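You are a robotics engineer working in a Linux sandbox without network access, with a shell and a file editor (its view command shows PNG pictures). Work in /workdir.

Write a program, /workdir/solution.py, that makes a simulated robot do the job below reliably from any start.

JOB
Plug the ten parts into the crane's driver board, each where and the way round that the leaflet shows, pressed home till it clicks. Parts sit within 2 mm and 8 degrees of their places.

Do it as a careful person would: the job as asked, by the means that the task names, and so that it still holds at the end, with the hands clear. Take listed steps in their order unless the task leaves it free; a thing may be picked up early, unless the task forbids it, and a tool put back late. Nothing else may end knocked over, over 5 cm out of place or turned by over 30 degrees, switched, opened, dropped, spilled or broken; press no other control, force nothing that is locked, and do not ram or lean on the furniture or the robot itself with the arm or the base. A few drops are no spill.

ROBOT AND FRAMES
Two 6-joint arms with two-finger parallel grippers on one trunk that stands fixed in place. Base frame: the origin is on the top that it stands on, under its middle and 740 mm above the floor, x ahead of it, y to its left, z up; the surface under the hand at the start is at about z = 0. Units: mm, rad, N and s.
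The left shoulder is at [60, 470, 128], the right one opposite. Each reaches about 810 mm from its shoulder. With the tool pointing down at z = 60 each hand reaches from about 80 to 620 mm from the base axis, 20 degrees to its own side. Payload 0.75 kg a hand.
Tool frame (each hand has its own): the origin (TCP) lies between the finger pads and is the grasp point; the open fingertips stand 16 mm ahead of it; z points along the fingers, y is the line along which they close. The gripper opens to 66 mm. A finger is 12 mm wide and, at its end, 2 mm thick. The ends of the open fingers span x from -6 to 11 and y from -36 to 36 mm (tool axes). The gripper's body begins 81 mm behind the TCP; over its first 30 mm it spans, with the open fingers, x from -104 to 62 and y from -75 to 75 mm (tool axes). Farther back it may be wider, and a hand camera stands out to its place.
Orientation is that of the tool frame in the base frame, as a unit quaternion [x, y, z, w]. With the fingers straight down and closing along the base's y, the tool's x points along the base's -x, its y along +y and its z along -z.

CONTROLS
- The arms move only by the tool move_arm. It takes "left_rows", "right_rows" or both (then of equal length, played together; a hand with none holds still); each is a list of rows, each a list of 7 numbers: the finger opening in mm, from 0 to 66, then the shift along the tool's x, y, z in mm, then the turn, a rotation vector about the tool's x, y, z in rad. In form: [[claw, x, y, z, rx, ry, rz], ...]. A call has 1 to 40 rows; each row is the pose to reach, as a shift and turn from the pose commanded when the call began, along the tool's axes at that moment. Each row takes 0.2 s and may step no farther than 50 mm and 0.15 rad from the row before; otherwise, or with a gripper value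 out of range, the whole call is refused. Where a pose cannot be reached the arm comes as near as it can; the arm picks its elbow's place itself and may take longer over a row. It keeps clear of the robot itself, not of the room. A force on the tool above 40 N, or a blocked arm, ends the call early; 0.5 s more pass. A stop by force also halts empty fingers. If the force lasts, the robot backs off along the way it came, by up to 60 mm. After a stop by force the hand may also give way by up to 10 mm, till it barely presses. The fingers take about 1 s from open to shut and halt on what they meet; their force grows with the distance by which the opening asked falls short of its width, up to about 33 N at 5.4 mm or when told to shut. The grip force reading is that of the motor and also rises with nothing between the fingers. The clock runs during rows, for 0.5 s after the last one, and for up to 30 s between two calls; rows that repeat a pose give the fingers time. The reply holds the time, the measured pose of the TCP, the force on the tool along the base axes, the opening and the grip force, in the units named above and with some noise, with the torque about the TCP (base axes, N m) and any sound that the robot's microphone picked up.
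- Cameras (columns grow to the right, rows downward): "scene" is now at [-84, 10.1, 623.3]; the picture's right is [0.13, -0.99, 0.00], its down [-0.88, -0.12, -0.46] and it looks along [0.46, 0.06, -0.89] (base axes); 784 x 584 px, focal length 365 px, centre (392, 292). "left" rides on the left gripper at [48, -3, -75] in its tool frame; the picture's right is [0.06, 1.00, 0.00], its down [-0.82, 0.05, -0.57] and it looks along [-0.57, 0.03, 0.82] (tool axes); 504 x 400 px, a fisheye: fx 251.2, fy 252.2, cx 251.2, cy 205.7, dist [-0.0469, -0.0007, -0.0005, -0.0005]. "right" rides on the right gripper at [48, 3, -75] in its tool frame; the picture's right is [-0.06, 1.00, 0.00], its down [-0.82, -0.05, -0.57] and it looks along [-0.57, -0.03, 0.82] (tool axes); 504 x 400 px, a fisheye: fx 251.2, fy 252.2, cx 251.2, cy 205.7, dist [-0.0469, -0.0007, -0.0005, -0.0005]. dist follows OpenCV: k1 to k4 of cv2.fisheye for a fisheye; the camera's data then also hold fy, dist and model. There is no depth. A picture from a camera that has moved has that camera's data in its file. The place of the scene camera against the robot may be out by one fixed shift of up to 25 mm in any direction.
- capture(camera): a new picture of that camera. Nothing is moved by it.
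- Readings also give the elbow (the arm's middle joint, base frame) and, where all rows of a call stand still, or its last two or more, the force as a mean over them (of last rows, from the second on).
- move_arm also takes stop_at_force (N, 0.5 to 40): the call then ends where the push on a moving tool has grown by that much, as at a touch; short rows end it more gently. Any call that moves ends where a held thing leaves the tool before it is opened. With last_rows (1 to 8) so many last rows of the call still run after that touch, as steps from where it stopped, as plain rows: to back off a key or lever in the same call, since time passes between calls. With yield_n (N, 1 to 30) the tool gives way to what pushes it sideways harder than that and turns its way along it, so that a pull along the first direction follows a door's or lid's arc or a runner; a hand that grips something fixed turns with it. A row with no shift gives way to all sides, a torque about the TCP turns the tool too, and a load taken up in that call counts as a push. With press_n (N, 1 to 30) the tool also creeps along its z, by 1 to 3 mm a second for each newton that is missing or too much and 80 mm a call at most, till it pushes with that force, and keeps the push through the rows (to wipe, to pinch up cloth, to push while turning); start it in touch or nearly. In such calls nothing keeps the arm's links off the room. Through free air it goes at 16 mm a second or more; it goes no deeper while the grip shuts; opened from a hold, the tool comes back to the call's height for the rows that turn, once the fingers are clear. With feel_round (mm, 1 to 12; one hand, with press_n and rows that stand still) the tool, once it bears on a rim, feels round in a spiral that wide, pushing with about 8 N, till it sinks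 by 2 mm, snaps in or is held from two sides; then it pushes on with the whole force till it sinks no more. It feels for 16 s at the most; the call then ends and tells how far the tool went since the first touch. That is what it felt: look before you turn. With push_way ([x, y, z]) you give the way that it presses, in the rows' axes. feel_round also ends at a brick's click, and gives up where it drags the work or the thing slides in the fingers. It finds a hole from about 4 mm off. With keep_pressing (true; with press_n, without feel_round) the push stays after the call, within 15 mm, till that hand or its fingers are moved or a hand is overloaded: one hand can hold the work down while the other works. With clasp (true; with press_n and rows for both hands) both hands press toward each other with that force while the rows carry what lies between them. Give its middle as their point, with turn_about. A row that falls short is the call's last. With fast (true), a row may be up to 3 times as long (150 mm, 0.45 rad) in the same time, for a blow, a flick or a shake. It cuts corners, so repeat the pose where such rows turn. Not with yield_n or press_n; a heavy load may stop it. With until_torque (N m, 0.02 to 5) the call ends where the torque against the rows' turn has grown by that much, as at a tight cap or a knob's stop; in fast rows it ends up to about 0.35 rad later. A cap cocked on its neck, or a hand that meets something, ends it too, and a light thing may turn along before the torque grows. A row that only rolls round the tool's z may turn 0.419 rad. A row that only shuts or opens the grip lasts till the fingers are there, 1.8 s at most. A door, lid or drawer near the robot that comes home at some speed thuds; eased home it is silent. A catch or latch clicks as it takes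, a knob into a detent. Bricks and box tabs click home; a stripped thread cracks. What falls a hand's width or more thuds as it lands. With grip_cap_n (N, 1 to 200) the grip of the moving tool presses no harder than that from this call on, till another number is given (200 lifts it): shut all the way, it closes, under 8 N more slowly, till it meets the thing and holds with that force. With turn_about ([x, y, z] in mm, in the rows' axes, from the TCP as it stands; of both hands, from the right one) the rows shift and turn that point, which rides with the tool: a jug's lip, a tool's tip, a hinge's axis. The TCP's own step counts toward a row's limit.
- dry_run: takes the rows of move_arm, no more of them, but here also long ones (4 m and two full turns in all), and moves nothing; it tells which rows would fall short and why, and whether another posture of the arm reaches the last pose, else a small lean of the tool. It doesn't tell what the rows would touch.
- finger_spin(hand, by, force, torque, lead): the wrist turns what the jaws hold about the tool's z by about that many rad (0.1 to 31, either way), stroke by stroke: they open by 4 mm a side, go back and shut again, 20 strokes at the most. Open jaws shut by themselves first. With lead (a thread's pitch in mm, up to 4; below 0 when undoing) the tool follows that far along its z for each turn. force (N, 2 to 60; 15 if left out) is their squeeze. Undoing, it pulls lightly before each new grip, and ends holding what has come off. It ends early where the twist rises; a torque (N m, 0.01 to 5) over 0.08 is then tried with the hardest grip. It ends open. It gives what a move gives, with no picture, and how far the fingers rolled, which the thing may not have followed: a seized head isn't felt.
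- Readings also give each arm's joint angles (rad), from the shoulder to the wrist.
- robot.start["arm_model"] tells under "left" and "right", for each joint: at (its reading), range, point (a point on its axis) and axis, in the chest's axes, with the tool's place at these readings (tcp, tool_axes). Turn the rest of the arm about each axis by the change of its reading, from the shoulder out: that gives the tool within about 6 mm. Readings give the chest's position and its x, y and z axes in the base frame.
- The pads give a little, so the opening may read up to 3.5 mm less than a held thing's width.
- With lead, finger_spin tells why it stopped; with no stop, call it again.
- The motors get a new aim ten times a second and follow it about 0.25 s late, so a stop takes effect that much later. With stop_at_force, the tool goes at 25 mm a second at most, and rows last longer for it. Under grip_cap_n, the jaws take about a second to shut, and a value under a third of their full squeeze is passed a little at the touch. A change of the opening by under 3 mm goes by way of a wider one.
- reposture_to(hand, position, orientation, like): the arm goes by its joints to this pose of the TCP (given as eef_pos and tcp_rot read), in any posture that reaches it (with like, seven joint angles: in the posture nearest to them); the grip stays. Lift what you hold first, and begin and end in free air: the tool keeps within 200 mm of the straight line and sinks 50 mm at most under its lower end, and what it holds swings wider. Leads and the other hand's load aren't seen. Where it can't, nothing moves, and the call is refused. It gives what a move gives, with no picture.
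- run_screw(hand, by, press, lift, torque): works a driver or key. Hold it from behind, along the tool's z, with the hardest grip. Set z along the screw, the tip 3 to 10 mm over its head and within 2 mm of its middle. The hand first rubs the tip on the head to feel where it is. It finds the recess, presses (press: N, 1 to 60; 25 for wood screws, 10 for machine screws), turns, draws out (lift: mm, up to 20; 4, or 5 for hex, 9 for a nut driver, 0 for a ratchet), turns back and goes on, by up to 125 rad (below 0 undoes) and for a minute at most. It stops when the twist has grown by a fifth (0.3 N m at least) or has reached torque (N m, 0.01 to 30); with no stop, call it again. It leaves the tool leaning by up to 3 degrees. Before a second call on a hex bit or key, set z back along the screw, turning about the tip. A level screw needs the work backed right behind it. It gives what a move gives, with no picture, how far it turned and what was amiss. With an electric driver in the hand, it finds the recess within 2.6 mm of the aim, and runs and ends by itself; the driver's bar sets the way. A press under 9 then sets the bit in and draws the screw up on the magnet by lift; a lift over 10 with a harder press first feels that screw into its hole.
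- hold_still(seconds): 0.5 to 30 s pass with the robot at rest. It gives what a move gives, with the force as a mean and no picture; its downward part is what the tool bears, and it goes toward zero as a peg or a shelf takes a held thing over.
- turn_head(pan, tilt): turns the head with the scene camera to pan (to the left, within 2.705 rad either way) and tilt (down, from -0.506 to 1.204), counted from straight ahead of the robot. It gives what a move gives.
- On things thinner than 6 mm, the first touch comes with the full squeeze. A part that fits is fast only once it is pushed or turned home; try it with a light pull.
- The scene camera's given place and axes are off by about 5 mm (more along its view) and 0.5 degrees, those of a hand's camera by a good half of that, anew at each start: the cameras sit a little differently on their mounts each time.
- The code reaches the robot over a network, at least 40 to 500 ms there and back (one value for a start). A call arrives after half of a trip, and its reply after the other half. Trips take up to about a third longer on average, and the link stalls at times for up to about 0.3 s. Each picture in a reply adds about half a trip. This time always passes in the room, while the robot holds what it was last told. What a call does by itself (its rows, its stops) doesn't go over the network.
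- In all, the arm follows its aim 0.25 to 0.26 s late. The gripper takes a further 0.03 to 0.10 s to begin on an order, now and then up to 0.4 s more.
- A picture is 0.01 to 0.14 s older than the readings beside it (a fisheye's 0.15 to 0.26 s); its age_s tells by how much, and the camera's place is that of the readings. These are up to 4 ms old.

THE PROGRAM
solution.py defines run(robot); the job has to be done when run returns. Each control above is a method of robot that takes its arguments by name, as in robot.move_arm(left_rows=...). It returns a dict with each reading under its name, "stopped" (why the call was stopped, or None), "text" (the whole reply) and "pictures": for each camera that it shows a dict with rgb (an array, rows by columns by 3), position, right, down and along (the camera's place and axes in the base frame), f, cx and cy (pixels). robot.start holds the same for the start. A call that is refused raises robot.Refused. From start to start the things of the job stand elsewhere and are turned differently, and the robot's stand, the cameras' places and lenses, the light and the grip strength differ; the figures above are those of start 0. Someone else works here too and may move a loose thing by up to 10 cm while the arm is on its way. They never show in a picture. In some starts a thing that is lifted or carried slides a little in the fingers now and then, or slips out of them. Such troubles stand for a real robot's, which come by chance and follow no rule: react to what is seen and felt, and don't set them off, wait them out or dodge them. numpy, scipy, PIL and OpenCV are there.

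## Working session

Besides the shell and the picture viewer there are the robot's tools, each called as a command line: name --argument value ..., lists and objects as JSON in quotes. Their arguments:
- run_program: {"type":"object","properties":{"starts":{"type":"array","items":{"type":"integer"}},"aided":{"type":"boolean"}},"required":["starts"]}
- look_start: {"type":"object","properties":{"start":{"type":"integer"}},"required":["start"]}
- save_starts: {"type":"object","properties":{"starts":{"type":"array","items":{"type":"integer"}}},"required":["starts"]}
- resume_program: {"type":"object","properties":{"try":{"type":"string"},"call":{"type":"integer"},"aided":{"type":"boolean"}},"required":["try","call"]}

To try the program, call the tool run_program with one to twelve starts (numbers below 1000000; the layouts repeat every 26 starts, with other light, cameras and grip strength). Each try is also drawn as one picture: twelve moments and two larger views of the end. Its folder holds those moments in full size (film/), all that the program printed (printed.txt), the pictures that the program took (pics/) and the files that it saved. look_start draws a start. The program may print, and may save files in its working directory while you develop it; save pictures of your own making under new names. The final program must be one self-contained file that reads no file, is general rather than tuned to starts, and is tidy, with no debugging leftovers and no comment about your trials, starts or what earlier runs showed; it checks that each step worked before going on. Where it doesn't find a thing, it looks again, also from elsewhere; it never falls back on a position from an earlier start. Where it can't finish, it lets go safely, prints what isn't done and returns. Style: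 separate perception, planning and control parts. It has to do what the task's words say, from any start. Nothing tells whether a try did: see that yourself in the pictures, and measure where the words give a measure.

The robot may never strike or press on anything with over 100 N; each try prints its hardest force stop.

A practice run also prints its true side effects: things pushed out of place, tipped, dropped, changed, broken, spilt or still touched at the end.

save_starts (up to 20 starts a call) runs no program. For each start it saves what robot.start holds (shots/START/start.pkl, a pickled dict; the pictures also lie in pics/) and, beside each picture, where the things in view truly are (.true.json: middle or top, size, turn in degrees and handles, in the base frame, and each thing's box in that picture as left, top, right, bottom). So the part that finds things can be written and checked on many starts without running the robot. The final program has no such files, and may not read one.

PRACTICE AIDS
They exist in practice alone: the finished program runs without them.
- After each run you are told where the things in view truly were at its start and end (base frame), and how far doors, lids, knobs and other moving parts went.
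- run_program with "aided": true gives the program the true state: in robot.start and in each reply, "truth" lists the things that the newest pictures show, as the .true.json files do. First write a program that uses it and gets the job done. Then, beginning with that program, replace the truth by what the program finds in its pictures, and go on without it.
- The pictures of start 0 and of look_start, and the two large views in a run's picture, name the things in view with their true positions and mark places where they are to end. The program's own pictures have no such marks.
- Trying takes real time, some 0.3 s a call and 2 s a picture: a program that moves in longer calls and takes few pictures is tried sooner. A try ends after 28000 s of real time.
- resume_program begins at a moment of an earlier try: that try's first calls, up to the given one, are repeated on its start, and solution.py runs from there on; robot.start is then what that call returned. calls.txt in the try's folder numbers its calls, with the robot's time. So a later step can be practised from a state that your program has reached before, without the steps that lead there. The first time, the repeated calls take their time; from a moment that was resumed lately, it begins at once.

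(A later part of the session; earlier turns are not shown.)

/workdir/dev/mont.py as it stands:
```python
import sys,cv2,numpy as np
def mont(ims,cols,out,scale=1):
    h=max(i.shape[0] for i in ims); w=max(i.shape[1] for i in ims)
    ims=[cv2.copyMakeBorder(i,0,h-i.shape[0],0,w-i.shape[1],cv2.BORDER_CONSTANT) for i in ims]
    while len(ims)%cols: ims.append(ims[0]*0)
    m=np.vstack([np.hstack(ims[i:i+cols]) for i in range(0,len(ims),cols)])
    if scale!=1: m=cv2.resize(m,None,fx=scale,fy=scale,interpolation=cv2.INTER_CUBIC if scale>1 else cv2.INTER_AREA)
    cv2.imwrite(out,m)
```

run_program --starts '[139,140,141,142,143,144,145,146,147,148,149,150]'

```text
start 139: the program ran to its end; ended at 842 s after 624 calls; force stops 0; side effects: none; picture: runs/031_start139/film.png
truly, at the start (base frame, mm): processor module middle [366.0, -56.0, 15.0], turned 111.0 degrees; amplifier module middle [351.0, -188.0, 18.0], turned -150.0 degrees; amplifier module middle [222.0, -197.0, 12.0], turned -103.0 degrees; display module middle [289.0, -279.0, 8.0], turned -106.0 degrees; plug-in relay middle [158.0, -282.0, 14.0], turned 1.0 degrees; plug-in relay middle [396.0, -126.0, 20.0], turned 5.0 degrees; flat fuse middle [433.0, -190.0, 9.0], turned -156.0 degrees; short terminal plug middle [222.0, -95.0, 11.0], turned 91.0 degrees; long terminal plug middle [467.0, 95.0, 11.0], turned 167.0 degrees; speed knob middle [367.0, -280.0, 8.0], turned 140.0 degrees; socketed circuit board middle [360.0, 125.0, 17.0], turned -90.0 degrees; leaflet middle [615.0, 27.0, 133.0], turned -90.0 degrees; antistatic parts board middle [360.0, -135.0, 6.0], turned -90.0 degrees; blue club t-shirt middle [305.0, -415.0, 31.0], its own corners (two of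 the hem, then the upper outer ends) [[301.0, -411.0, 31.0], [307.0, -429.0, 1.0], [326.0, -358.0, 1.0], [361.0, -509.0, 1.0]], the middle of its top edge [374.0, -419.0, 2.0], 19% lying open
truly, at the end (base frame, mm): processor module middle [332.0, 186.0, 29.0], turned -90.0 degrees; amplifier module middle [332.0, 137.0, 32.0], turned -90.0 degrees; amplifier module middle [332.0, 103.0, 32.0], turned -90.0 degrees; display module middle [360.0, 59.0, 28.0], turned -90.0 degrees; plug-in relay middle [396.0, 99.0, 34.0], turned 90.0 degrees; plug-in relay middle [396.0, 131.0, 34.0], turned 90.0 degrees; flat fuse middle [402.0, 167.0, 30.0], turned 90.0 degrees; short terminal plug middle [402.0, 201.0, 31.0], turned 90.0 degrees; long terminal plug middle [404.0, 57.0, 31.0], turned 90.0 degrees; speed knob middle [318.0, 57.0, 34.0], turned -133.0 degrees; blue club t-shirt middle [305.0, -415.0, 31.0], its own corners (two of the hem, then the upper outer ends) [[301.0, -411.0, 31.0], [307.0, -429.0, 1.0], [326.0, -358.0, 1.0], [361.0, -509.0, 1.0]], the middle of its top edge [374.0, -419.0, 2.0], 19% lying open; socketed circuit board middle [360.0, 125.0, 17.0], turned -90.0 degrees; antistatic parts board middle [360.0, -135.0, 6.0], turned -90.0 degrees; yellow duster middle [285.0, 658.0, 16.0], its own corners [[376.0, 755.0, 18.0], [364.0, 699.0, 16.0], [195.0, 579.0, 1.0], [239.0, 732.0, 1.0]], 33% lying open; blue bench towel middle [145.0, 690.0, 16.0], its own corners [[125.0, 685.0, 1.0], [77.0, 613.0, 2.0], [191.0, 600.0, 1.0], [194.0, 841.0, 1.0]], 39% lying open

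start 140: the program ran to its end; ended at 722 s after 485 calls; force stops 0; side effects: none; picture: runs/031_start140/film.png
truly, at the start (base frame, mm): processor module middle [313.0, -5.0, 15.0], turned -91.0 degrees; amplifier module middle [146.0, -33.0, 12.0], turned 33.0 degrees; amplifier module middle [458.0, 66.0, 18.0], turned -92.0 degrees; display module middle [242.0, -100.0, 11.0], turned 74.0 degrees; plug-in relay middle [455.0, -247.0, 14.0], turned -47.0 degrees; plug-in relay middle [445.0, 0.0, 20.0], turned -162.0 degrees; flat fuse middle [224.0, 27.0, 3.0], turned 128.0 degrees; short terminal plug middle [275.0, 89.0, 11.0], turned 41.0 degrees; long terminal plug middle [495.0, -25.0, 11.0], turned 141.0 degrees; speed knob middle [491.0, -195.0, 8.0], turned 22.0 degrees; antistatic parts board middle [360.0, -35.0, 6.0], turned -90.0 degrees; socketed circuit board middle [360.0, 225.0, 17.0], turned -90.0 degrees; blue club t-shirt middle [305.0, -315.0, 31.0], its own corners (two of the hem, then the upper outer ends) [[301.0, -311.0, 31.0], [307.0, -329.0, 1.0], [326.0, -258.0, 1.0], [361.0, -409.0, 1.0]], the middle of its top edge [373.0, -320.0, 2.0], 19% lying open; leaflet middle [628.0, 131.0, 133.0], turned -89.0 degrees
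truly, at the end (base frame, mm): processor module middle [332.0, 286.0, 29.0], turned -90.0 degrees; amplifier module middle [332.0, 203.0, 32.0], turned -91.0 degrees; amplifier module middle [332.0, 237.0, 32.0], turned -90.0 degrees; display module middle [360.0, 159.0, 28.0], turned -90.0 degrees; plug-in relay middle [396.0, 231.0, 34.0], turned 90.0 degrees; plug-in relay middle [396.0, 199.0, 34.0], turned -90.0 degrees; flat fuse middle [402.0, 267.0, 30.0], turned 90.0 degrees; short terminal plug middle [402.0, 301.0, 31.0], turned 90.0 degrees; long terminal plug middle [404.0, 157.0, 31.0], turned 90.0 degrees; speed knob middle [318.0, 157.0, 34.0], turned 83.0 degrees; blue club t-shirt middle [305.0, -315.0, 31.0], its own corners (two of the hem, then the upper outer ends) [[301.0, -311.0, 31.0], [307.0, -329.0, 1.0], [326.0, -258.0, 1.0], [361.0, -409.0, 1.0]], the middle of its top edge [373.0, -320.0, 2.0], 19% lying open; socketed circuit board middle [360.0, 225.0, 17.0], turned -90.0 degrees; antistatic parts board middle [360.0, -35.0, 6.0], turned -90.0 degrees; yellow duster middle [285.0, 758.0, 16.0], its own corners [[377.0, 855.0, 18.0], [365.0, 799.0, 16.0], [195.0, 679.0, 1.0], [239.0, 832.0, 1.0]], 33% lying open; leaflet middle [628.0, 131.0, 133.0], turned -89.0 degrees

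start 141: the program ran to its end; ended at 821 s after 584 calls; force stops 0; side effects: none; picture: runs/031_start141/film.png
truly, at the start (base frame, mm): processor module middle [292.0, -141.0, 15.0], turned 153.0 degrees; amplifier module middle [335.0, 36.0, 18.0], turned 27.0 degrees; amplifier module middle [382.0, -83.0, 18.0], turned -152.0 degrees; display module middle [221.0, 42.0, 8.0], turned 86.0 degrees; plug-in relay middle [328.0, -195.0, 14.0], turned -18.0 degrees; plug-in relay middle [331.0, -79.0, 20.0], turned 77.0 degrees; flat fuse middle [228.0, -64.0, 3.0], turned -2.0 degrees; short terminal plug middle [154.0, -125.0, 11.0], turned 63.0 degrees; long terminal plug middle [480.0, 11.0, 14.0], turned -160.0 degrees; speed knob middle [559.0, -99.0, 8.0], turned 83.0 degrees; socketed circuit board middle [360.0, 225.0, 17.0], turned -90.0 degrees; antistatic parts board middle [360.0, -35.0, 6.0], turned -90.0 degrees; blue club t-shirt middle [305.0, -315.0, 31.0], its own corners (two of the hem, then the upper outer ends) [[301.0, -311.0, 31.0], [307.0, -329.0, 1.0], [326.0, -258.0, 1.0], [361.0, -409.0, 1.0]], the middle of its top edge [374.0, -319.0, 2.0], 19% lying open; leaflet middle [615.0, 238.0, 133.0], turned -89.0 degrees
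truly, at the end (base frame, mm): processor module middle [331.0, 286.0, 29.0], turned -90.0 degrees; amplifier module middle [332.0, 203.0, 32.0], turned -90.0 degrees; amplifier module middle [331.0, 237.0, 32.0], turned -90.0 degrees; display module middle [360.0, 159.0, 28.0], turned -90.0 degrees; plug-in relay middle [396.0, 231.0, 34.0], turned 90.0 degrees; plug-in relay middle [396.0, 199.0, 34.0], turned -90.0 degrees; flat fuse middle [401.0, 267.0, 30.0], turned 91.0 degrees; short terminal plug middle [401.0, 301.0, 31.0], turned 90.0 degrees; long terminal plug middle [404.0, 157.0, 31.0], turned -90.0 degrees; speed knob middle [318.0, 157.0, 34.0], turned 158.0 degrees; blue club t-shirt middle [305.0, -315.0, 31.0], its own corners (two of the hem, then the upper outer ends) [[301.0, -311.0, 31.0], [307.0, -329.0, 1.0], [326.0, -258.0, 1.0], [361.0, -409.0, 1.0]], the middle of its top edge [374.0, -319.0, 2.0], 19% lying open; socketed circuit board middle [360.0, 225.0, 17.0], turned -90.0 degrees; leaflet middle [615.0, 238.0, 133.0], turned -89.0 degrees; antistatic parts board middle [363.0, -39.0, 6.0], turned -90.0 degrees; yellow duster middle [285.0, 758.0, 16.0], its own corners [[376.0, 855.0, 18.0], [364.0, 799.0, 16.0], [194.0, 679.0, 1.0], [239.0, 832.0, 1.0]], 33% lying open

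start 142: the program ran to its end; ended at 826 s after 494 calls; force stops 0; side effects: none; picture: runs/031_start142/film.png
truly, at the start (base frame, mm): processor module middle [324.0, 50.0, 15.0], turned -151.0 degrees; amplifier module middle [340.0, -30.0, 18.0], turned 92.0 degrees; amplifier module middle [222.0, -120.0, 12.0], turned -82.0 degrees; display module middle [431.0, 59.0, 14.0], turned 161.0 degrees; plug-in relay middle [478.0, -152.0, 14.0], turned 1.0 degrees; plug-in relay middle [272.0, 73.0, 20.0], turned -103.0 degrees; flat fuse middle [484.0, 116.0, 3.0], turned 99.0 degrees; short terminal plug middle [225.0, 91.0, 11.0], turned -59.0 degrees; long terminal plug middle [174.0, 24.0, 11.0], turned 45.0 degrees; speed knob middle [366.0, -116.0, 14.0], turned -156.0 degrees; socketed circuit board middle [360.0, 225.0, 17.0], turned -90.0 degrees; antistatic parts board middle [360.0, -35.0, 6.0], turned -90.0 degrees; blue club t-shirt middle [305.0, -315.0, 31.0], its own corners (two of the hem, then the upper outer ends) [[301.0, -311.0, 31.0], [307.0, -329.0, 1.0], [326.0, -258.0, 1.0], [361.0, -409.0, 1.0]], the middle of its top edge [373.0, -320.0, 2.0], 19% lying open; leaflet middle [622.0, 171.0, 133.0], turned -87.0 degrees
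truly, at the end (base frame, mm): processor module middle [332.0, 286.0, 29.0], turned -90.0 degrees; amplifier module middle [332.0, 237.0, 32.0], turned -90.0 degrees; amplifier module middle [332.0, 203.0, 32.0], turned -90.0 degrees; display module middle [360.0, 159.0, 28.0], turned -90.0 degrees; plug-in relay middle [396.0, 231.0, 34.0], turned 90.0 degrees; plug-in relay middle [396.0, 199.0, 34.0], turned -90.0 degrees; flat fuse middle [402.0, 267.0, 30.0], turned 90.0 degrees; short terminal plug middle [402.0, 301.0, 31.0], turned -90.0 degrees; long terminal plug middle [404.0, 157.0, 31.0], turned 90.0 degrees; speed knob middle [318.0, 157.0, 34.0], turned -76.0 degrees; blue club t-shirt middle [305.0, -315.0, 31.0], its own corners (two of the hem, then the upper outer ends) [[301.0, -311.0, 31.0], [307.0, -329.0, 1.0], [326.0, -258.0, 1.0], [361.0, -409.0, 1.0]], the middle of its top edge [373.0, -320.0, 2.0], 19% lying open; socketed circuit board middle [360.0, 225.0, 17.0], turned -90.0 degrees; antistatic parts board middle [360.0, -35.0, 6.0], turned -90.0 degrees; leaflet middle [622.0, 171.0, 133.0], turned -87.0 degrees; yellow duster middle [285.0, 758.0, 16.0], its own corners [[377.0, 855.0, 18.0], [365.0, 799.0, 16.0], [195.0, 679.0, 1.0], [239.0, 832.0, 1.0]], 33% lying open

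start 143: the program ran to its end; ended at 777 s after 497 calls; force stops 0; side effects: none; picture: runs/031_start143/film.png
truly, at the start (base frame, mm): processor module middle [108.0, -49.0, 9.0], turned 61.0 degrees; amplifier module middle [145.0, -136.0, 12.0], turned -67.0 degrees; amplifier module middle [212.0, -133.0, 12.0], turned -14.0 degrees; display module middle [276.0, -105.0, 14.0], turned 141.0 degrees; plug-in relay middle [367.0, -196.0, 14.0], turned 5.0 degrees; plug-in relay middle [415.0, -107.0, 20.0], turned -143.0 degrees; flat fuse middle [226.0, -68.0, 3.0], turned -166.0 degrees; short terminal plug middle [308.0, -28.0, 17.0], turned -9.0 degrees; long terminal plug middle [217.0, 11.0, 11.0], turned -66.0 degrees; speed knob middle [481.0, 190.0, 8.0], turned 9.0 degrees; antistatic parts board middle [360.0, -35.0, 6.0], turned -90.0 degrees; blue club t-shirt middle [305.0, -315.0, 31.0], its own corners (two of the hem, then the upper outer ends) [[301.0, -311.0, 31.0], [307.0, -329.0, 1.0], [326.0, -258.0, 1.0], [361.0, -409.0, 1.0]], the middle of its top edge [374.0, -319.0, 2.0], 19% lying open; socketed circuit board middle [360.0, 225.0, 17.0], turned -90.0 degrees; leaflet middle [617.0, 137.0, 133.0], turned -90.0 degrees
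truly, at the end (base frame, mm): processor module middle [332.0, 286.0, 29.0], turned -90.0 degrees; amplifier module middle [332.0, 237.0, 32.0], turned -90.0 degrees; amplifier module middle [332.0, 203.0, 32.0], turned -90.0 degrees; display module middle [360.0, 159.0, 28.0], turned -90.0 degrees; plug-in relay middle [396.0, 231.0, 34.0], turned 90.0 degrees; plug-in relay middle [396.0, 199.0, 34.0], turned -90.0 degrees; flat fuse middle [402.0, 267.0, 30.0], turned 91.0 degrees; short terminal plug middle [402.0, 301.0, 31.0], turned 90.0 degrees; long terminal plug middle [404.0, 157.0, 31.0], turned -90.0 degrees; speed knob middle [318.0, 157.0, 34.0], turned 23.0 degrees; blue club t-shirt middle [305.0, -315.0, 31.0], its own corners (two of the hem, then the upper outer ends) [[301.0, -311.0, 31.0], [307.0, -329.0, 1.0], [326.0, -258.0, 1.0], [361.0, -409.0, 1.0]], the middle of its top edge [374.0, -319.0, 2.0], 19% lying open; socketed circuit board middle [360.0, 225.0, 17.0], turned -90.0 degrees; antistatic parts board middle [360.0, -35.0, 6.0], turned -90.0 degrees; leaflet middle [617.0, 137.0, 133.0], turned -90.0 degrees; yellow duster middle [285.0, 758.0, 16.0], its own corners [[376.0, 855.0, 18.0], [364.0, 799.0, 16.0], [194.0, 679.0, 1.0], [239.0, 832.0, 1.0]], 33% lying open

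start 144: the program ran to its end; ended at 623 s after 464 calls; force stops 0; side effects: none; picture: runs/031_start144/film.png
truly, at the start (base frame, mm): processor module middle [294.0, -47.0, 15.0], turned -178.0 degrees; amplifier module middle [226.0, 83.0, 12.0], turned -130.0 degrees; amplifier module middle [307.0, -208.0, 12.0], turned -9.0 degrees; display module middle [216.0, 23.0, 8.0], turned -154.0 degrees; plug-in relay middle [262.0, -111.0, 20.0], turned -154.0 degrees; plug-in relay middle [239.0, -180.0, 14.0], turned -166.0 degrees; flat fuse middle [375.0, -86.0, 9.0], turned 85.0 degrees; short terminal plug middle [199.0, -46.0, 11.0], turned -60.0 degrees; long terminal plug middle [401.0, -142.0, 17.0], turned 26.0 degrees; speed knob middle [487.0, 142.0, 8.0], turned -93.0 degrees; antistatic parts board middle [360.0, -35.0, 6.0], turned -90.0 degrees; socketed circuit board middle [360.0, 225.0, 17.0], turned -90.0 degrees; blue club t-shirt middle [305.0, -315.0, 31.0], its own corners (two of the hem, then the upper outer ends) [[301.0, -311.0, 31.0], [307.0, -329.0, 1.0], [326.0, -258.0, 1.0], [361.0, -409.0, 1.0]], the middle of its top edge [374.0, -319.0, 2.0], 19% lying open; leaflet middle [617.0, 99.0, 133.0], turned -91.0 degrees
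truly, at the end (base frame, mm): processor module middle [332.0, 286.0, 29.0], turned -90.0 degrees; amplifier module middle [332.0, 203.0, 32.0], turned -90.0 degrees; amplifier module middle [332.0, 237.0, 32.0], turned -90.0 degrees; display module middle [360.0, 159.0, 28.0], turned -90.0 degrees; plug-in relay middle [396.0, 199.0, 34.0], turned -90.0 degrees; plug-in relay middle [396.0, 231.0, 34.0], turned -90.0 degrees; flat fuse middle [402.0, 267.0, 30.0], turned 91.0 degrees; short terminal plug middle [402.0, 301.0, 31.0], turned -89.0 degrees; long terminal plug middle [404.0, 157.0, 31.0], turned 90.0 degrees; speed knob middle [318.0, 157.0, 34.0], turned -77.0 degrees; blue club t-shirt middle [305.0, -315.0, 31.0], its own corners (two of the hem, then the upper outer ends) [[301.0, -311.0, 31.0], [307.0, -329.0, 1.0], [326.0, -258.0, 1.0], [361.0, -409.0, 1.0]], the middle of its top edge [374.0, -319.0, 2.0], 19% lying open; socketed circuit board middle [360.0, 225.0, 17.0], turned -90.0 degrees; antistatic parts board middle [360.0, -35.0, 6.0], turned -90.0 degrees; yellow duster middle [285.0, 758.0, 16.0], its own corners [[376.0, 855.0, 18.0], [364.0, 799.0, 16.0], [194.0, 679.0, 1.0], [239.0, 832.0, 1.0]], 33% lying open; leaflet middle [617.0, 99.0, 133.0], turned -91.0 degrees

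start 145: the program ran to its end; ended at 720 s after 516 calls; force stops 0; side effects: none; picture: runs/031_start145/film.png
truly, at the start (base frame, mm): processor module middle [223.0, 53.0, 15.0], turned -21.0 degrees; amplifier module middle [181.0, -104.0, 12.0], turned -22.0 degrees; amplifier module middle [307.0, -158.0, 15.0], turned -55.0 degrees; display module middle [341.0, 49.0, 14.0], turned 69.0 degrees; plug-in relay middle [428.0, 122.0, 14.0], turned -135.0 degrees; plug-in relay middle [207.0, -12.0, 20.0], turned -111.0 degrees; flat fuse middle [89.0, -79.0, 3.0], turned -117.0 degrees; short terminal plug middle [416.0, 4.0, 17.0], turned 160.0 degrees; long terminal plug middle [434.0, -130.0, 13.0], turned 150.0 degrees; speed knob middle [225.0, -183.0, 8.0], turned 110.0 degrees; antistatic parts board middle [310.0, -35.0, 6.0], turned -90.0 degrees; socketed circuit board middle [310.0, 225.0, 17.0], turned -90.0 degrees; leaflet middle [558.0, 179.0, 133.0], turned -89.0 degrees; blue club t-shirt middle [255.0, -315.0, 31.0], its own corners (two of the hem, then the upper outer ends) [[251.0, -311.0, 31.0], [257.0, -329.0, 1.0], [276.0, -258.0, 1.0], [311.0, -409.0, 1.0]], the middle of its top edge [323.0, -320.0, 2.0], 19% lying open
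truly, at the end (base frame, mm): processor module middle [282.0, 286.0, 29.0], turned -90.0 degrees; amplifier module middle [282.0, 203.0, 32.0], turned -90.0 degrees; amplifier module middle [282.0, 237.0, 32.0], turned -90.0 degrees; display module middle [310.0, 159.0, 28.0], turned -90.0 degrees; plug-in relay middle [346.0, 231.0, 34.0], turned -90.0 degrees; plug-in relay middle [346.0, 199.0, 34.0], turned -90.0 degrees; flat fuse middle [352.0, 267.0, 30.0], turned 90.0 degrees; short terminal plug middle [352.0, 301.0, 31.0], turned 90.0 degrees; long terminal plug middle [354.0, 157.0, 31.0], turned -90.0 degrees; speed knob middle [268.0, 157.0, 34.0], turned -177.0 degrees; blue club t-shirt middle [255.0, -315.0, 31.0], its own corners (two of the hem, then the upper outer ends) [[251.0, -311.0, 31.0], [257.0, -329.0, 1.0], [276.0, -258.0, 1.0], [311.0, -409.0, 1.0]], the middle of its top edge [323.0, -320.0, 2.0], 19% lying open; socketed circuit board middle [310.0, 225.0, 17.0], turned -90.0 degrees; leaflet middle [558.0, 179.0, 133.0], turned -89.0 degrees; antistatic parts board middle [311.0, -37.0, 6.0], turned -90.0 degrees; yellow duster middle [235.0, 758.0, 16.0], its own corners [[327.0, 855.0, 18.0], [315.0, 799.0, 16.0], [145.0, 679.0, 1.0], [189.0, 832.0, 1.0]], 33% lying open

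start 146: the program ran to its end; ended at 816 s after 537 calls; force stops 0; side effects: none; picture: runs/031_start146/film.png
truly, at the start (base frame, mm): processor module middle [475.0, -111.0, 14.0], turned 0.0 degrees; amplifier module middle [216.0, -48.0, 12.0], turned 31.0 degrees; amplifier module middle [230.0, 29.0, 12.0], turned 147.0 degrees; display module middle [241.0, -111.0, 11.0], turned 61.0 degrees; plug-in relay middle [436.0, -213.0, 14.0], turned 127.0 degrees; plug-in relay middle [629.0, -107.0, 14.0], turned -171.0 degrees; flat fuse middle [313.0, -111.0, 9.0], turned -79.0 degrees; short terminal plug middle [345.0, -108.0, 17.0], turned 115.0 degrees; long terminal plug middle [155.0, -130.0, 11.0], turned 154.0 degrees; speed knob middle [472.0, 143.0, 8.0], turned 99.0 degrees; blue club t-shirt middle [305.0, -315.0, 31.0], its own corners (two of the hem, then the upper outer ends) [[301.0, -311.0, 31.0], [307.0, -329.0, 1.0], [326.0, -258.0, 1.0], [361.0, -409.0, 1.0]], the middle of its top edge [373.0, -320.0, 2.0], 19% lying open; socketed circuit board middle [360.0, 225.0, 17.0], turned -90.0 degrees; antistatic parts board middle [360.0, -35.0, 6.0], turned -90.0 degrees; leaflet middle [606.0, 164.0, 133.0], turned -93.0 degrees
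truly, at the end (base frame, mm): processor module middle [332.0, 286.0, 29.0], turned -90.0 degrees; amplifier module middle [332.0, 203.0, 32.0], turned -90.0 degrees; amplifier module middle [332.0, 237.0, 32.0], turned -90.0 degrees; display module middle [360.0, 159.0, 28.0], turned -90.0 degrees; plug-in relay middle [396.0, 199.0, 34.0], turned -90.0 degrees; plug-in relay middle [396.0, 231.0, 34.0], turned -90.0 degrees; flat fuse middle [402.0, 267.0, 30.0], turned 90.0 degrees; short terminal plug middle [402.0, 301.0, 31.0], turned -90.0 degrees; long terminal plug middle [404.0, 157.0, 31.0], turned -90.0 degrees; speed knob middle [318.0, 157.0, 34.0], turned 129.0 degrees; blue club t-shirt middle [305.0, -315.0, 31.0], its own corners (two of the hem, then the upper outer ends) [[301.0, -311.0, 31.0], [307.0, -329.0, 1.0], [326.0, -258.0, 1.0], [361.0, -409.0, 1.0]], the middle of its top edge [373.0, -320.0, 2.0], 19% lying open; socketed circuit board middle [360.0, 225.0, 17.0], turned -90.0 degrees; antistatic parts board middle [360.0, -35.0, 6.0], turned -90.0 degrees; leaflet middle [606.0, 164.0, 133.0], turned -93.0 degrees; yellow duster middle [285.0, 758.0, 16.0], its own corners [[377.0, 855.0, 18.0], [365.0, 799.0, 16.0], [195.0, 679.0, 1.0], [239.0, 832.0, 1.0]], 33% lying open
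5 V: the short terminal plug is not where it was

start 147: the program ran to its end; ended at 804 s after 577 calls; force stops 0; side effects: none; picture: runs/031_start147/film.png
truly, at the start (base frame, mm): processor module middle [318.0, -164.0, 12.0], turned -90.0 degrees; amplifier module middle [347.0, -30.0, 18.0], turned 168.0 degrees; amplifier module middle [271.0, 73.0, 18.0], turned -162.0 degrees; display module middle [220.0, -159.0, 8.0], turned -83.0 degrees; plug-in relay middle [291.0, -101.0, 20.0], turned 117.0 degrees; plug-in relay middle [556.0, -88.0, 14.0], turned 128.0 degrees; flat fuse middle [463.0, 66.0, 9.0], turned 34.0 degrees; short terminal plug middle [523.0, -143.0, 11.0], turned 158.0 degrees; long terminal plug middle [167.0, 25.0, 11.0], turned 31.0 degrees; speed knob middle [122.0, -90.0, 8.0], turned -42.0 degrees; socketed circuit board middle [360.0, 225.0, 17.0], turned -90.0 degrees; antistatic parts board middle [360.0, -35.0, 6.0], turned -90.0 degrees; blue club t-shirt middle [305.0, -315.0, 31.0], its own corners (two of the hem, then the upper outer ends) [[301.0, -311.0, 31.0], [307.0, -329.0, 1.0], [326.0, -258.0, 1.0], [361.0, -409.0, 1.0]], the middle of its top edge [374.0, -319.0, 2.0], 19% lying open; leaflet middle [606.0, 236.0, 133.0], turned -91.0 degrees
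truly, at the end (base frame, mm): processor module middle [332.0, 286.0, 29.0], turned -90.0 degrees; amplifier module middle [332.0, 237.0, 32.0], turned -90.0 degrees; amplifier module middle [332.0, 203.0, 32.0], turned -90.0 degrees; display module middle [360.0, 159.0, 28.0], turned -90.0 degrees; plug-in relay middle [396.0, 199.0, 34.0], turned 90.0 degrees; plug-in relay middle [396.0, 231.0, 34.0], turned -90.0 degrees; flat fuse middle [402.0, 267.0, 30.0], turned 90.0 degrees; short terminal plug middle [402.0, 301.0, 31.0], turned -90.0 degrees; long terminal plug middle [404.0, 157.0, 31.0], turned 90.0 degrees; speed knob middle [318.0, 157.0, 34.0], turned -15.0 degrees; blue club t-shirt middle [305.0, -315.0, 31.0], its own corners (two of the hem, then the upper outer ends) [[301.0, -311.0, 31.0], [307.0, -329.0, 1.0], [326.0, -258.0, 1.0], [361.0, -409.0, 1.0]], the middle of its top edge [374.0, -319.0, 2.0], 19% lying open; socketed circuit board middle [360.0, 225.0, 17.0], turned -90.0 degrees; leaflet middle [606.0, 236.0, 133.0], turned -91.0 degrees; antistatic parts board middle [360.0, -35.0, 6.0], turned -90.0 degrees; yellow duster middle [285.0, 758.0, 16.0], its own corners [[376.0, 855.0, 18.0], [364.0, 799.0, 16.0], [194.0, 679.0, 1.0], [239.0, 832.0, 1.0]], 33% lying open
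5 V: the short terminal plug does not sit in the fingers as it should

start 148: the program ran to its end; ended at 1002 s after 664 calls; force stops 0; side effects: none; picture: runs/031_start148/film.png
truly, at the start (base frame, mm): processor module middle [317.0, -39.0, 15.0], turned 76.0 degrees; amplifier module middle [210.0, 84.0, 12.0], turned 73.0 degrees; amplifier module middle [226.0, -152.0, 12.0], turned 160.0 degrees; display module middle [323.0, -100.0, 14.0], turned -66.0 degrees; plug-in relay middle [214.0, -9.0, 14.0], turned 97.0 degrees; plug-in relay middle [271.0, -48.0, 20.0], turned -80.0 degrees; flat fuse middle [386.0, -29.0, 9.0], turned 150.0 degrees; short terminal plug middle [220.0, 32.0, 11.0], turned -101.0 degrees; long terminal plug middle [435.0, -163.0, 14.0], turned -96.0 degrees; speed knob middle [454.0, -76.0, 14.0], turned 5.0 degrees; blue club t-shirt middle [305.0, -315.0, 31.0], its own corners (two of the hem, then the upper outer ends) [[301.0, -311.0, 31.0], [307.0, -329.0, 1.0], [326.0, -258.0, 1.0], [361.0, -409.0, 1.0]], the middle of its top edge [373.0, -320.0, 2.0], 19% lying open; socketed circuit board middle [360.0, 225.0, 17.0], turned -90.0 degrees; antistatic parts board middle [360.0, -35.0, 6.0], turned -90.0 degrees; leaflet middle [613.0, 74.0, 133.0], turned -94.0 degrees
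truly, at the end (base frame, mm): processor module middle [332.0, 286.0, 29.0], turned -90.0 degrees; amplifier module middle [332.0, 203.0, 32.0], turned -90.0 degrees; amplifier module middle [332.0, 237.0, 32.0], turned -90.0 degrees; display module middle [360.0, 159.0, 28.0], turned -90.0 degrees; plug-in relay middle [396.0, 199.0, 34.0], turned -90.0 degrees; plug-in relay middle [396.0, 231.0, 34.0], turned -90.0 degrees; flat fuse middle [402.0, 267.0, 30.0], turned 90.0 degrees; short terminal plug middle [402.0, 301.0, 31.0], turned -90.0 degrees; long terminal plug middle [404.0, 157.0, 31.0], turned -90.0 degrees; speed knob middle [318.0, 157.0, 34.0], turned -10.0 degrees; blue club t-shirt middle [305.0, -315.0, 31.0], its own corners (two of the hem, then the upper outer ends) [[301.0, -311.0, 31.0], [307.0, -329.0, 1.0], [326.0, -258.0, 1.0], [361.0, -409.0, 1.0]], the middle of its top edge [373.0, -320.0, 2.0], 19% lying open; socketed circuit board middle [360.0, 225.0, 17.0], turned -90.0 degrees; antistatic parts board middle [360.0, -35.0, 6.0], turned -90.0 degrees; yellow duster middle [285.0, 758.0, 16.0], its own corners [[377.0, 855.0, 18.0], [365.0, 799.0, 16.0], [195.0, 679.0, 1.0], [239.0, 832.0, 1.0]], 33% lying open; leaflet middle [613.0, 74.0, 133.0], turned -94.0 degrees

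start 149: the program ran to its end; ended at 787 s after 650 calls; force stops 0; side effects: none; picture: runs/031_start149/film.png
truly, at the start (base frame, mm): processor module middle [238.0, -45.0, 13.0], turned -9.0 degrees; amplifier module middle [480.0, -125.0, 14.0], turned -108.0 degrees; amplifier module middle [377.0, -152.0, 18.0], turned -94.0 degrees; display module middle [265.0, -226.0, 14.0], turned -83.0 degrees; plug-in relay middle [317.0, -245.0, 20.0], turned -123.0 degrees; plug-in relay middle [502.0, -309.0, 14.0], turned 79.0 degrees; flat fuse middle [291.0, -110.0, 9.0], turned 68.0 degrees; short terminal plug middle [180.0, -222.0, 11.0], turned 116.0 degrees; long terminal plug middle [475.0, -182.0, 15.0], turned 174.0 degrees; speed knob middle [405.0, -280.0, 8.0], turned -137.0 degrees; socketed circuit board middle [360.0, 125.0, 17.0], turned -90.0 degrees; leaflet middle [610.0, 20.0, 133.0], turned -92.0 degrees; antistatic parts board middle [360.0, -135.0, 6.0], turned -90.0 degrees; blue club t-shirt middle [305.0, -415.0, 31.0], its own corners (two of the hem, then the upper outer ends) [[301.0, -411.0, 31.0], [307.0, -429.0, 1.0], [326.0, -358.0, 1.0], [361.0, -509.0, 1.0]], the middle of its top edge [373.0, -420.0, 2.0], 19% lying open
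truly, at the end (base frame, mm): processor module middle [332.0, 186.0, 29.0], turned -90.0 degrees; amplifier module middle [332.0, 137.0, 32.0], turned -91.0 degrees; amplifier module middle [332.0, 103.0, 32.0], turned -90.0 degrees; display module middle [360.0, 59.0, 28.0], turned -90.0 degrees; plug-in relay middle [396.0, 99.0, 34.0], turned 90.0 degrees; plug-in relay middle [396.0, 131.0, 34.0], turned -90.0 degrees; flat fuse middle [402.0, 167.0, 30.0], turned 90.0 degrees; short terminal plug middle [402.0, 201.0, 31.0], turned -91.0 degrees; long terminal plug middle [404.0, 57.0, 31.0], turned 90.0 degrees; speed knob middle [318.0, 57.0, 34.0], turned -34.0 degrees; blue club t-shirt middle [305.0, -415.0, 31.0], its own corners (two of the hem, then the upper outer ends) [[301.0, -411.0, 31.0], [307.0, -429.0, 1.0], [326.0, -358.0, 1.0], [361.0, -509.0, 1.0]], the middle of its top edge [373.0, -420.0, 2.0], 19% lying open; socketed circuit board middle [360.0, 125.0, 17.0], turned -90.0 degrees; antistatic parts board middle [360.0, -135.0, 6.0], turned -90.0 degrees

start 150: the program ran to its end; ended at 813 s after 559 calls; force stops 0; side effects: none; picture: runs/031_start150/film.png
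truly, at the start (base frame, mm): processor module middle [185.0, 34.0, 9.0], turned -164.0 degrees; amplifier module middle [288.0, 74.0, 18.0], turned -153.0 degrees; amplifier module middle [414.0, 77.0, 18.0], turned 118.0 degrees; display module middle [191.0, -42.0, 8.0], turned -9.0 degrees; plug-in relay middle [413.0, -22.0, 20.0], turned 80.0 degrees; plug-in relay middle [258.0, -129.0, 20.0], turned -13.0 degrees; flat fuse middle [472.0, -77.0, 8.0], turned 87.0 degrees; short terminal plug middle [498.0, -87.0, 11.0], turned 95.0 degrees; long terminal plug middle [489.0, -168.0, 7.0], turned -119.0 degrees; speed knob middle [312.0, -87.0, 14.0], turned -92.0 degrees; socketed circuit board middle [360.0, 225.0, 17.0], turned -90.0 degrees; antistatic parts board middle [360.0, -35.0, 6.0], turned -90.0 degrees; leaflet middle [615.0, 190.0, 133.0], turned -86.0 degrees; blue club t-shirt middle [305.0, -315.0, 31.0], its own corners (two of the hem, then the upper outer ends) [[301.0, -311.0, 31.0], [307.0, -329.0, 1.0], [326.0, -258.0, 1.0], [361.0, -409.0, 1.0]], the middle of its top edge [374.0, -319.0, 2.0], 19% lying open
truly, at the end (base frame, mm): processor module middle [332.0, 286.0, 29.0], turned -90.0 degrees; amplifier module middle [332.0, 203.0, 32.0], turned -90.0 degrees; amplifier module middle [332.0, 237.0, 32.0], turned -90.0 degrees; display module middle [360.0, 159.0, 28.0], turned -90.0 degrees; plug-in relay middle [396.0, 199.0, 34.0], turned -90.0 degrees; plug-in relay middle [396.0, 231.0, 34.0], turned 90.0 degrees; flat fuse middle [402.0, 267.0, 30.0], turned 90.0 degrees; short terminal plug middle [402.0, 301.0, 31.0], turned 90.0 degrees; long terminal plug middle [404.0, 157.0, 31.0], turned -90.0 degrees;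 speed knob middle [318.0, 157.0, 34.0], turned -75.0 degrees; blue club t-shirt middle [305.0, -315.0, 31.0], its own corners (two of the hem, then the upper outer ends) [[301.0, -311.0, 31.0], [307.0, -329.0, 1.0], [326.0, -258.0, 1.0], [361.0, -409.0, 1.0]], the middle of its top edge [374.0, -319.0, 2.0], 19% lying open; socketed circuit board middle [360.0, 225.0, 17.0], turned -90.0 degrees; leaflet middle [615.0, 190.0, 133.0], turned -86.0 degrees; antistatic parts board middle [360.0, -37.0, 6.0], turned -90.0 degrees; yellow duster middle [285.0, 758.0, 16.0], its own corners [[376.0, 855.0, 18.0], [364.0, 799.0, 16.0], [194.0, 679.0, 1.0], [239.0, 832.0, 1.0]], 33% lying open
FUSE: the flat fuse does not sit in the fingers as it should
FUSE: the flat fuse does not sit in the fingers as it should
```

```bash
cd /workdir; ls runs/031_start150 runs/031_start150/film | head -40; cat dev/pics.py; for s in $(seq 139 150); do d=runs/031_start$s; echo "$s snaps $(grep -c snap $d/calls.txt) pops $(grep -c -w pop $d/calls.txt) thuds $(grep -c thud $d/calls.txt) left $(grep -c -i 'left the' $d/calls.txt)"; done; sed -n 1,12p runs/031_start150/calls.txt | cut -c1-250
```

```text
runs/031_start150:
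calls.txt
film
film.png
pics
printed.txt
solution.py

runs/031_start150/film:
00_0s.png
01_43s.png
02_80s.png
03_125s.png
04_168s.png
05_240s.png
06_312s.png
07_430s.png
08_544s.png
09_663s.png
10_742s.png
11_813s.png
import sys,cv2,glob,os
sys.path.insert(0,'/workdir/dev')
from mont import mont
run,a,b=sys.argv[1],int(sys.argv[2]),int(sys.argv[3]); ims=[]
for f in sorted(glob.glob(f'/workdir/runs/{run}/pics/*.png'),key=lambda f:int(os.path.basename(f).split('_')[0])):
    n=int(os.path.basename(f).split('_')[0])
    if a<=n<=b:
        i=cv2.imread(f)
        if 'scene' in f: i=i[100:500,140:644].copy()
        cv2.putText(i,os.path.basename(f),(5,20),0,0.6,(0,255,255),2); ims.append(i)
mont(ims[:12],4,'/tmp/a.png',0.7)
139 snaps 0 pops 0 thuds 0 left 0
140 snaps 0 pops 0 thuds 0 left 0
141 snaps 0 pops 0 thuds 0 left 0
142 snaps 0 pops 0 thuds 0 left 0
143 snaps 0 pops 0 thuds 0 left 0
144 snaps 0 pops 0 thuds 0 left 0
145 snaps 0 pops 0 thuds 0 left 0
146 snaps 0 pops 0 thuds 0 left 0
147 snaps 0 pops 0 thuds 0 left 0
148 snaps 0 pops 0 thuds 0 left 0
149 snaps 0 pops 0 thuds 0 left 0
150 snaps 0 pops 0 thuds 0 left 0
1 2.1 s move_arm
2 4.1 s move_arm
3 4.2 s capture
4 7.6 s move_arm
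5 7.7 s capture
6 12.1 s move_arm
7 12.2 s capture
8 16.6 s move_arm
9 16.7 s capture
10 20.8 s move_arm
11 20.9 s capture
12 27.8 s move_arm
```

View /workdir/runs/031_start150/film.png

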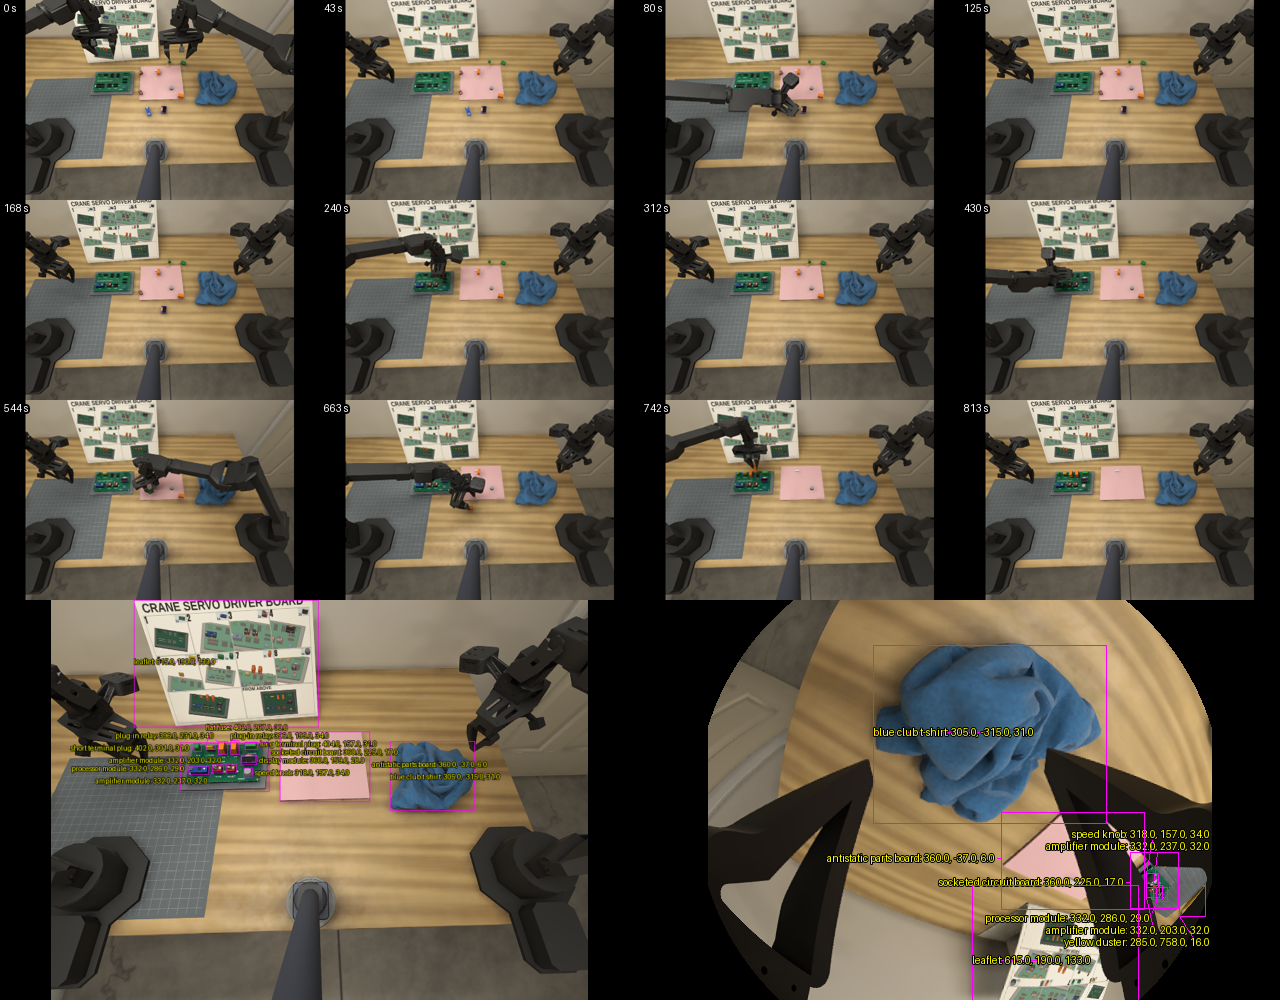

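```bash
cd /workdir && cat > dev/sheet.py <<'E'
import sys,cv2,glob,os,numpy as np
run,a,b,out=sys.argv[1],int(sys.argv[2]),int(sys.argv[3]),sys.argv[4]; ims=[]
for f in sorted(glob.glob(f'/workdir/runs/{run}/pics/*.png'),key=lambda f:int(os.path.basename(f).split('_')[0])):
    n=int(os.path.basename(f).split('_')[0])
    if a<=n<=b:
        i=cv2.imread(f)
        i=i[130:430,220:600] if 'scene' in f else i[70:330,87:417]
        i=cv2.resize(i,(228,180),interpolation=cv2.INTER_AREA)
        cv2.putText(i,os.path.basename(f)[:-4],(3,14),0,0.45,(0,255,255),1); ims.append(i)
ims+=[0*ims[0]]*(-len(ims)%7)
cv2.imwrite(out,np.vstack([np.hstack(ims[k:k+7]) for k in range(0,len(ims),7)]))
E
for s in 146 147 150; do echo $s $(ls runs/031_start$s/pics/*.png | wc -l); ls runs/031_start$s/pics/ | grep scene.png | tr '\n' ' '; echo; done
```

```text
146 117
000_scene.png 003_scene.png 048_scene.png 112_scene.png 153_scene.png 194_scene.png 232_scene.png 287_scene.png 329_scene.png 368_scene.png 427_scene.png 483_scene.png 552_scene.png 
147 125
000_scene.png 003_scene.png 047_scene.png 123_scene.png 187_scene.png 222_scene.png 279_scene.png 339_scene.png 364_scene.png 419_scene.png 430_scene.png 475_scene.png 533_scene.png 569_scene.png 
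150 131
000_scene.png 003_scene.png 047_scene.png 097_scene.png 131_scene.png 165_scene.png 207_scene.png 237_scene.png 243_scene.png 273_scene.png 328_scene.png 383_scene.png 461_scene.png 528_scene.png 563_scene.png 
```

```bash
cd /workdir && python3 dev/sheet.py 031_start150 207 328 /tmp/a.png && python3 dev/sheet.py 031_start147 339 430 /tmp/b.png && python3 dev/sheet.py 031_start146 287 368 /tmp/c.png
```

```text
(no output)
```

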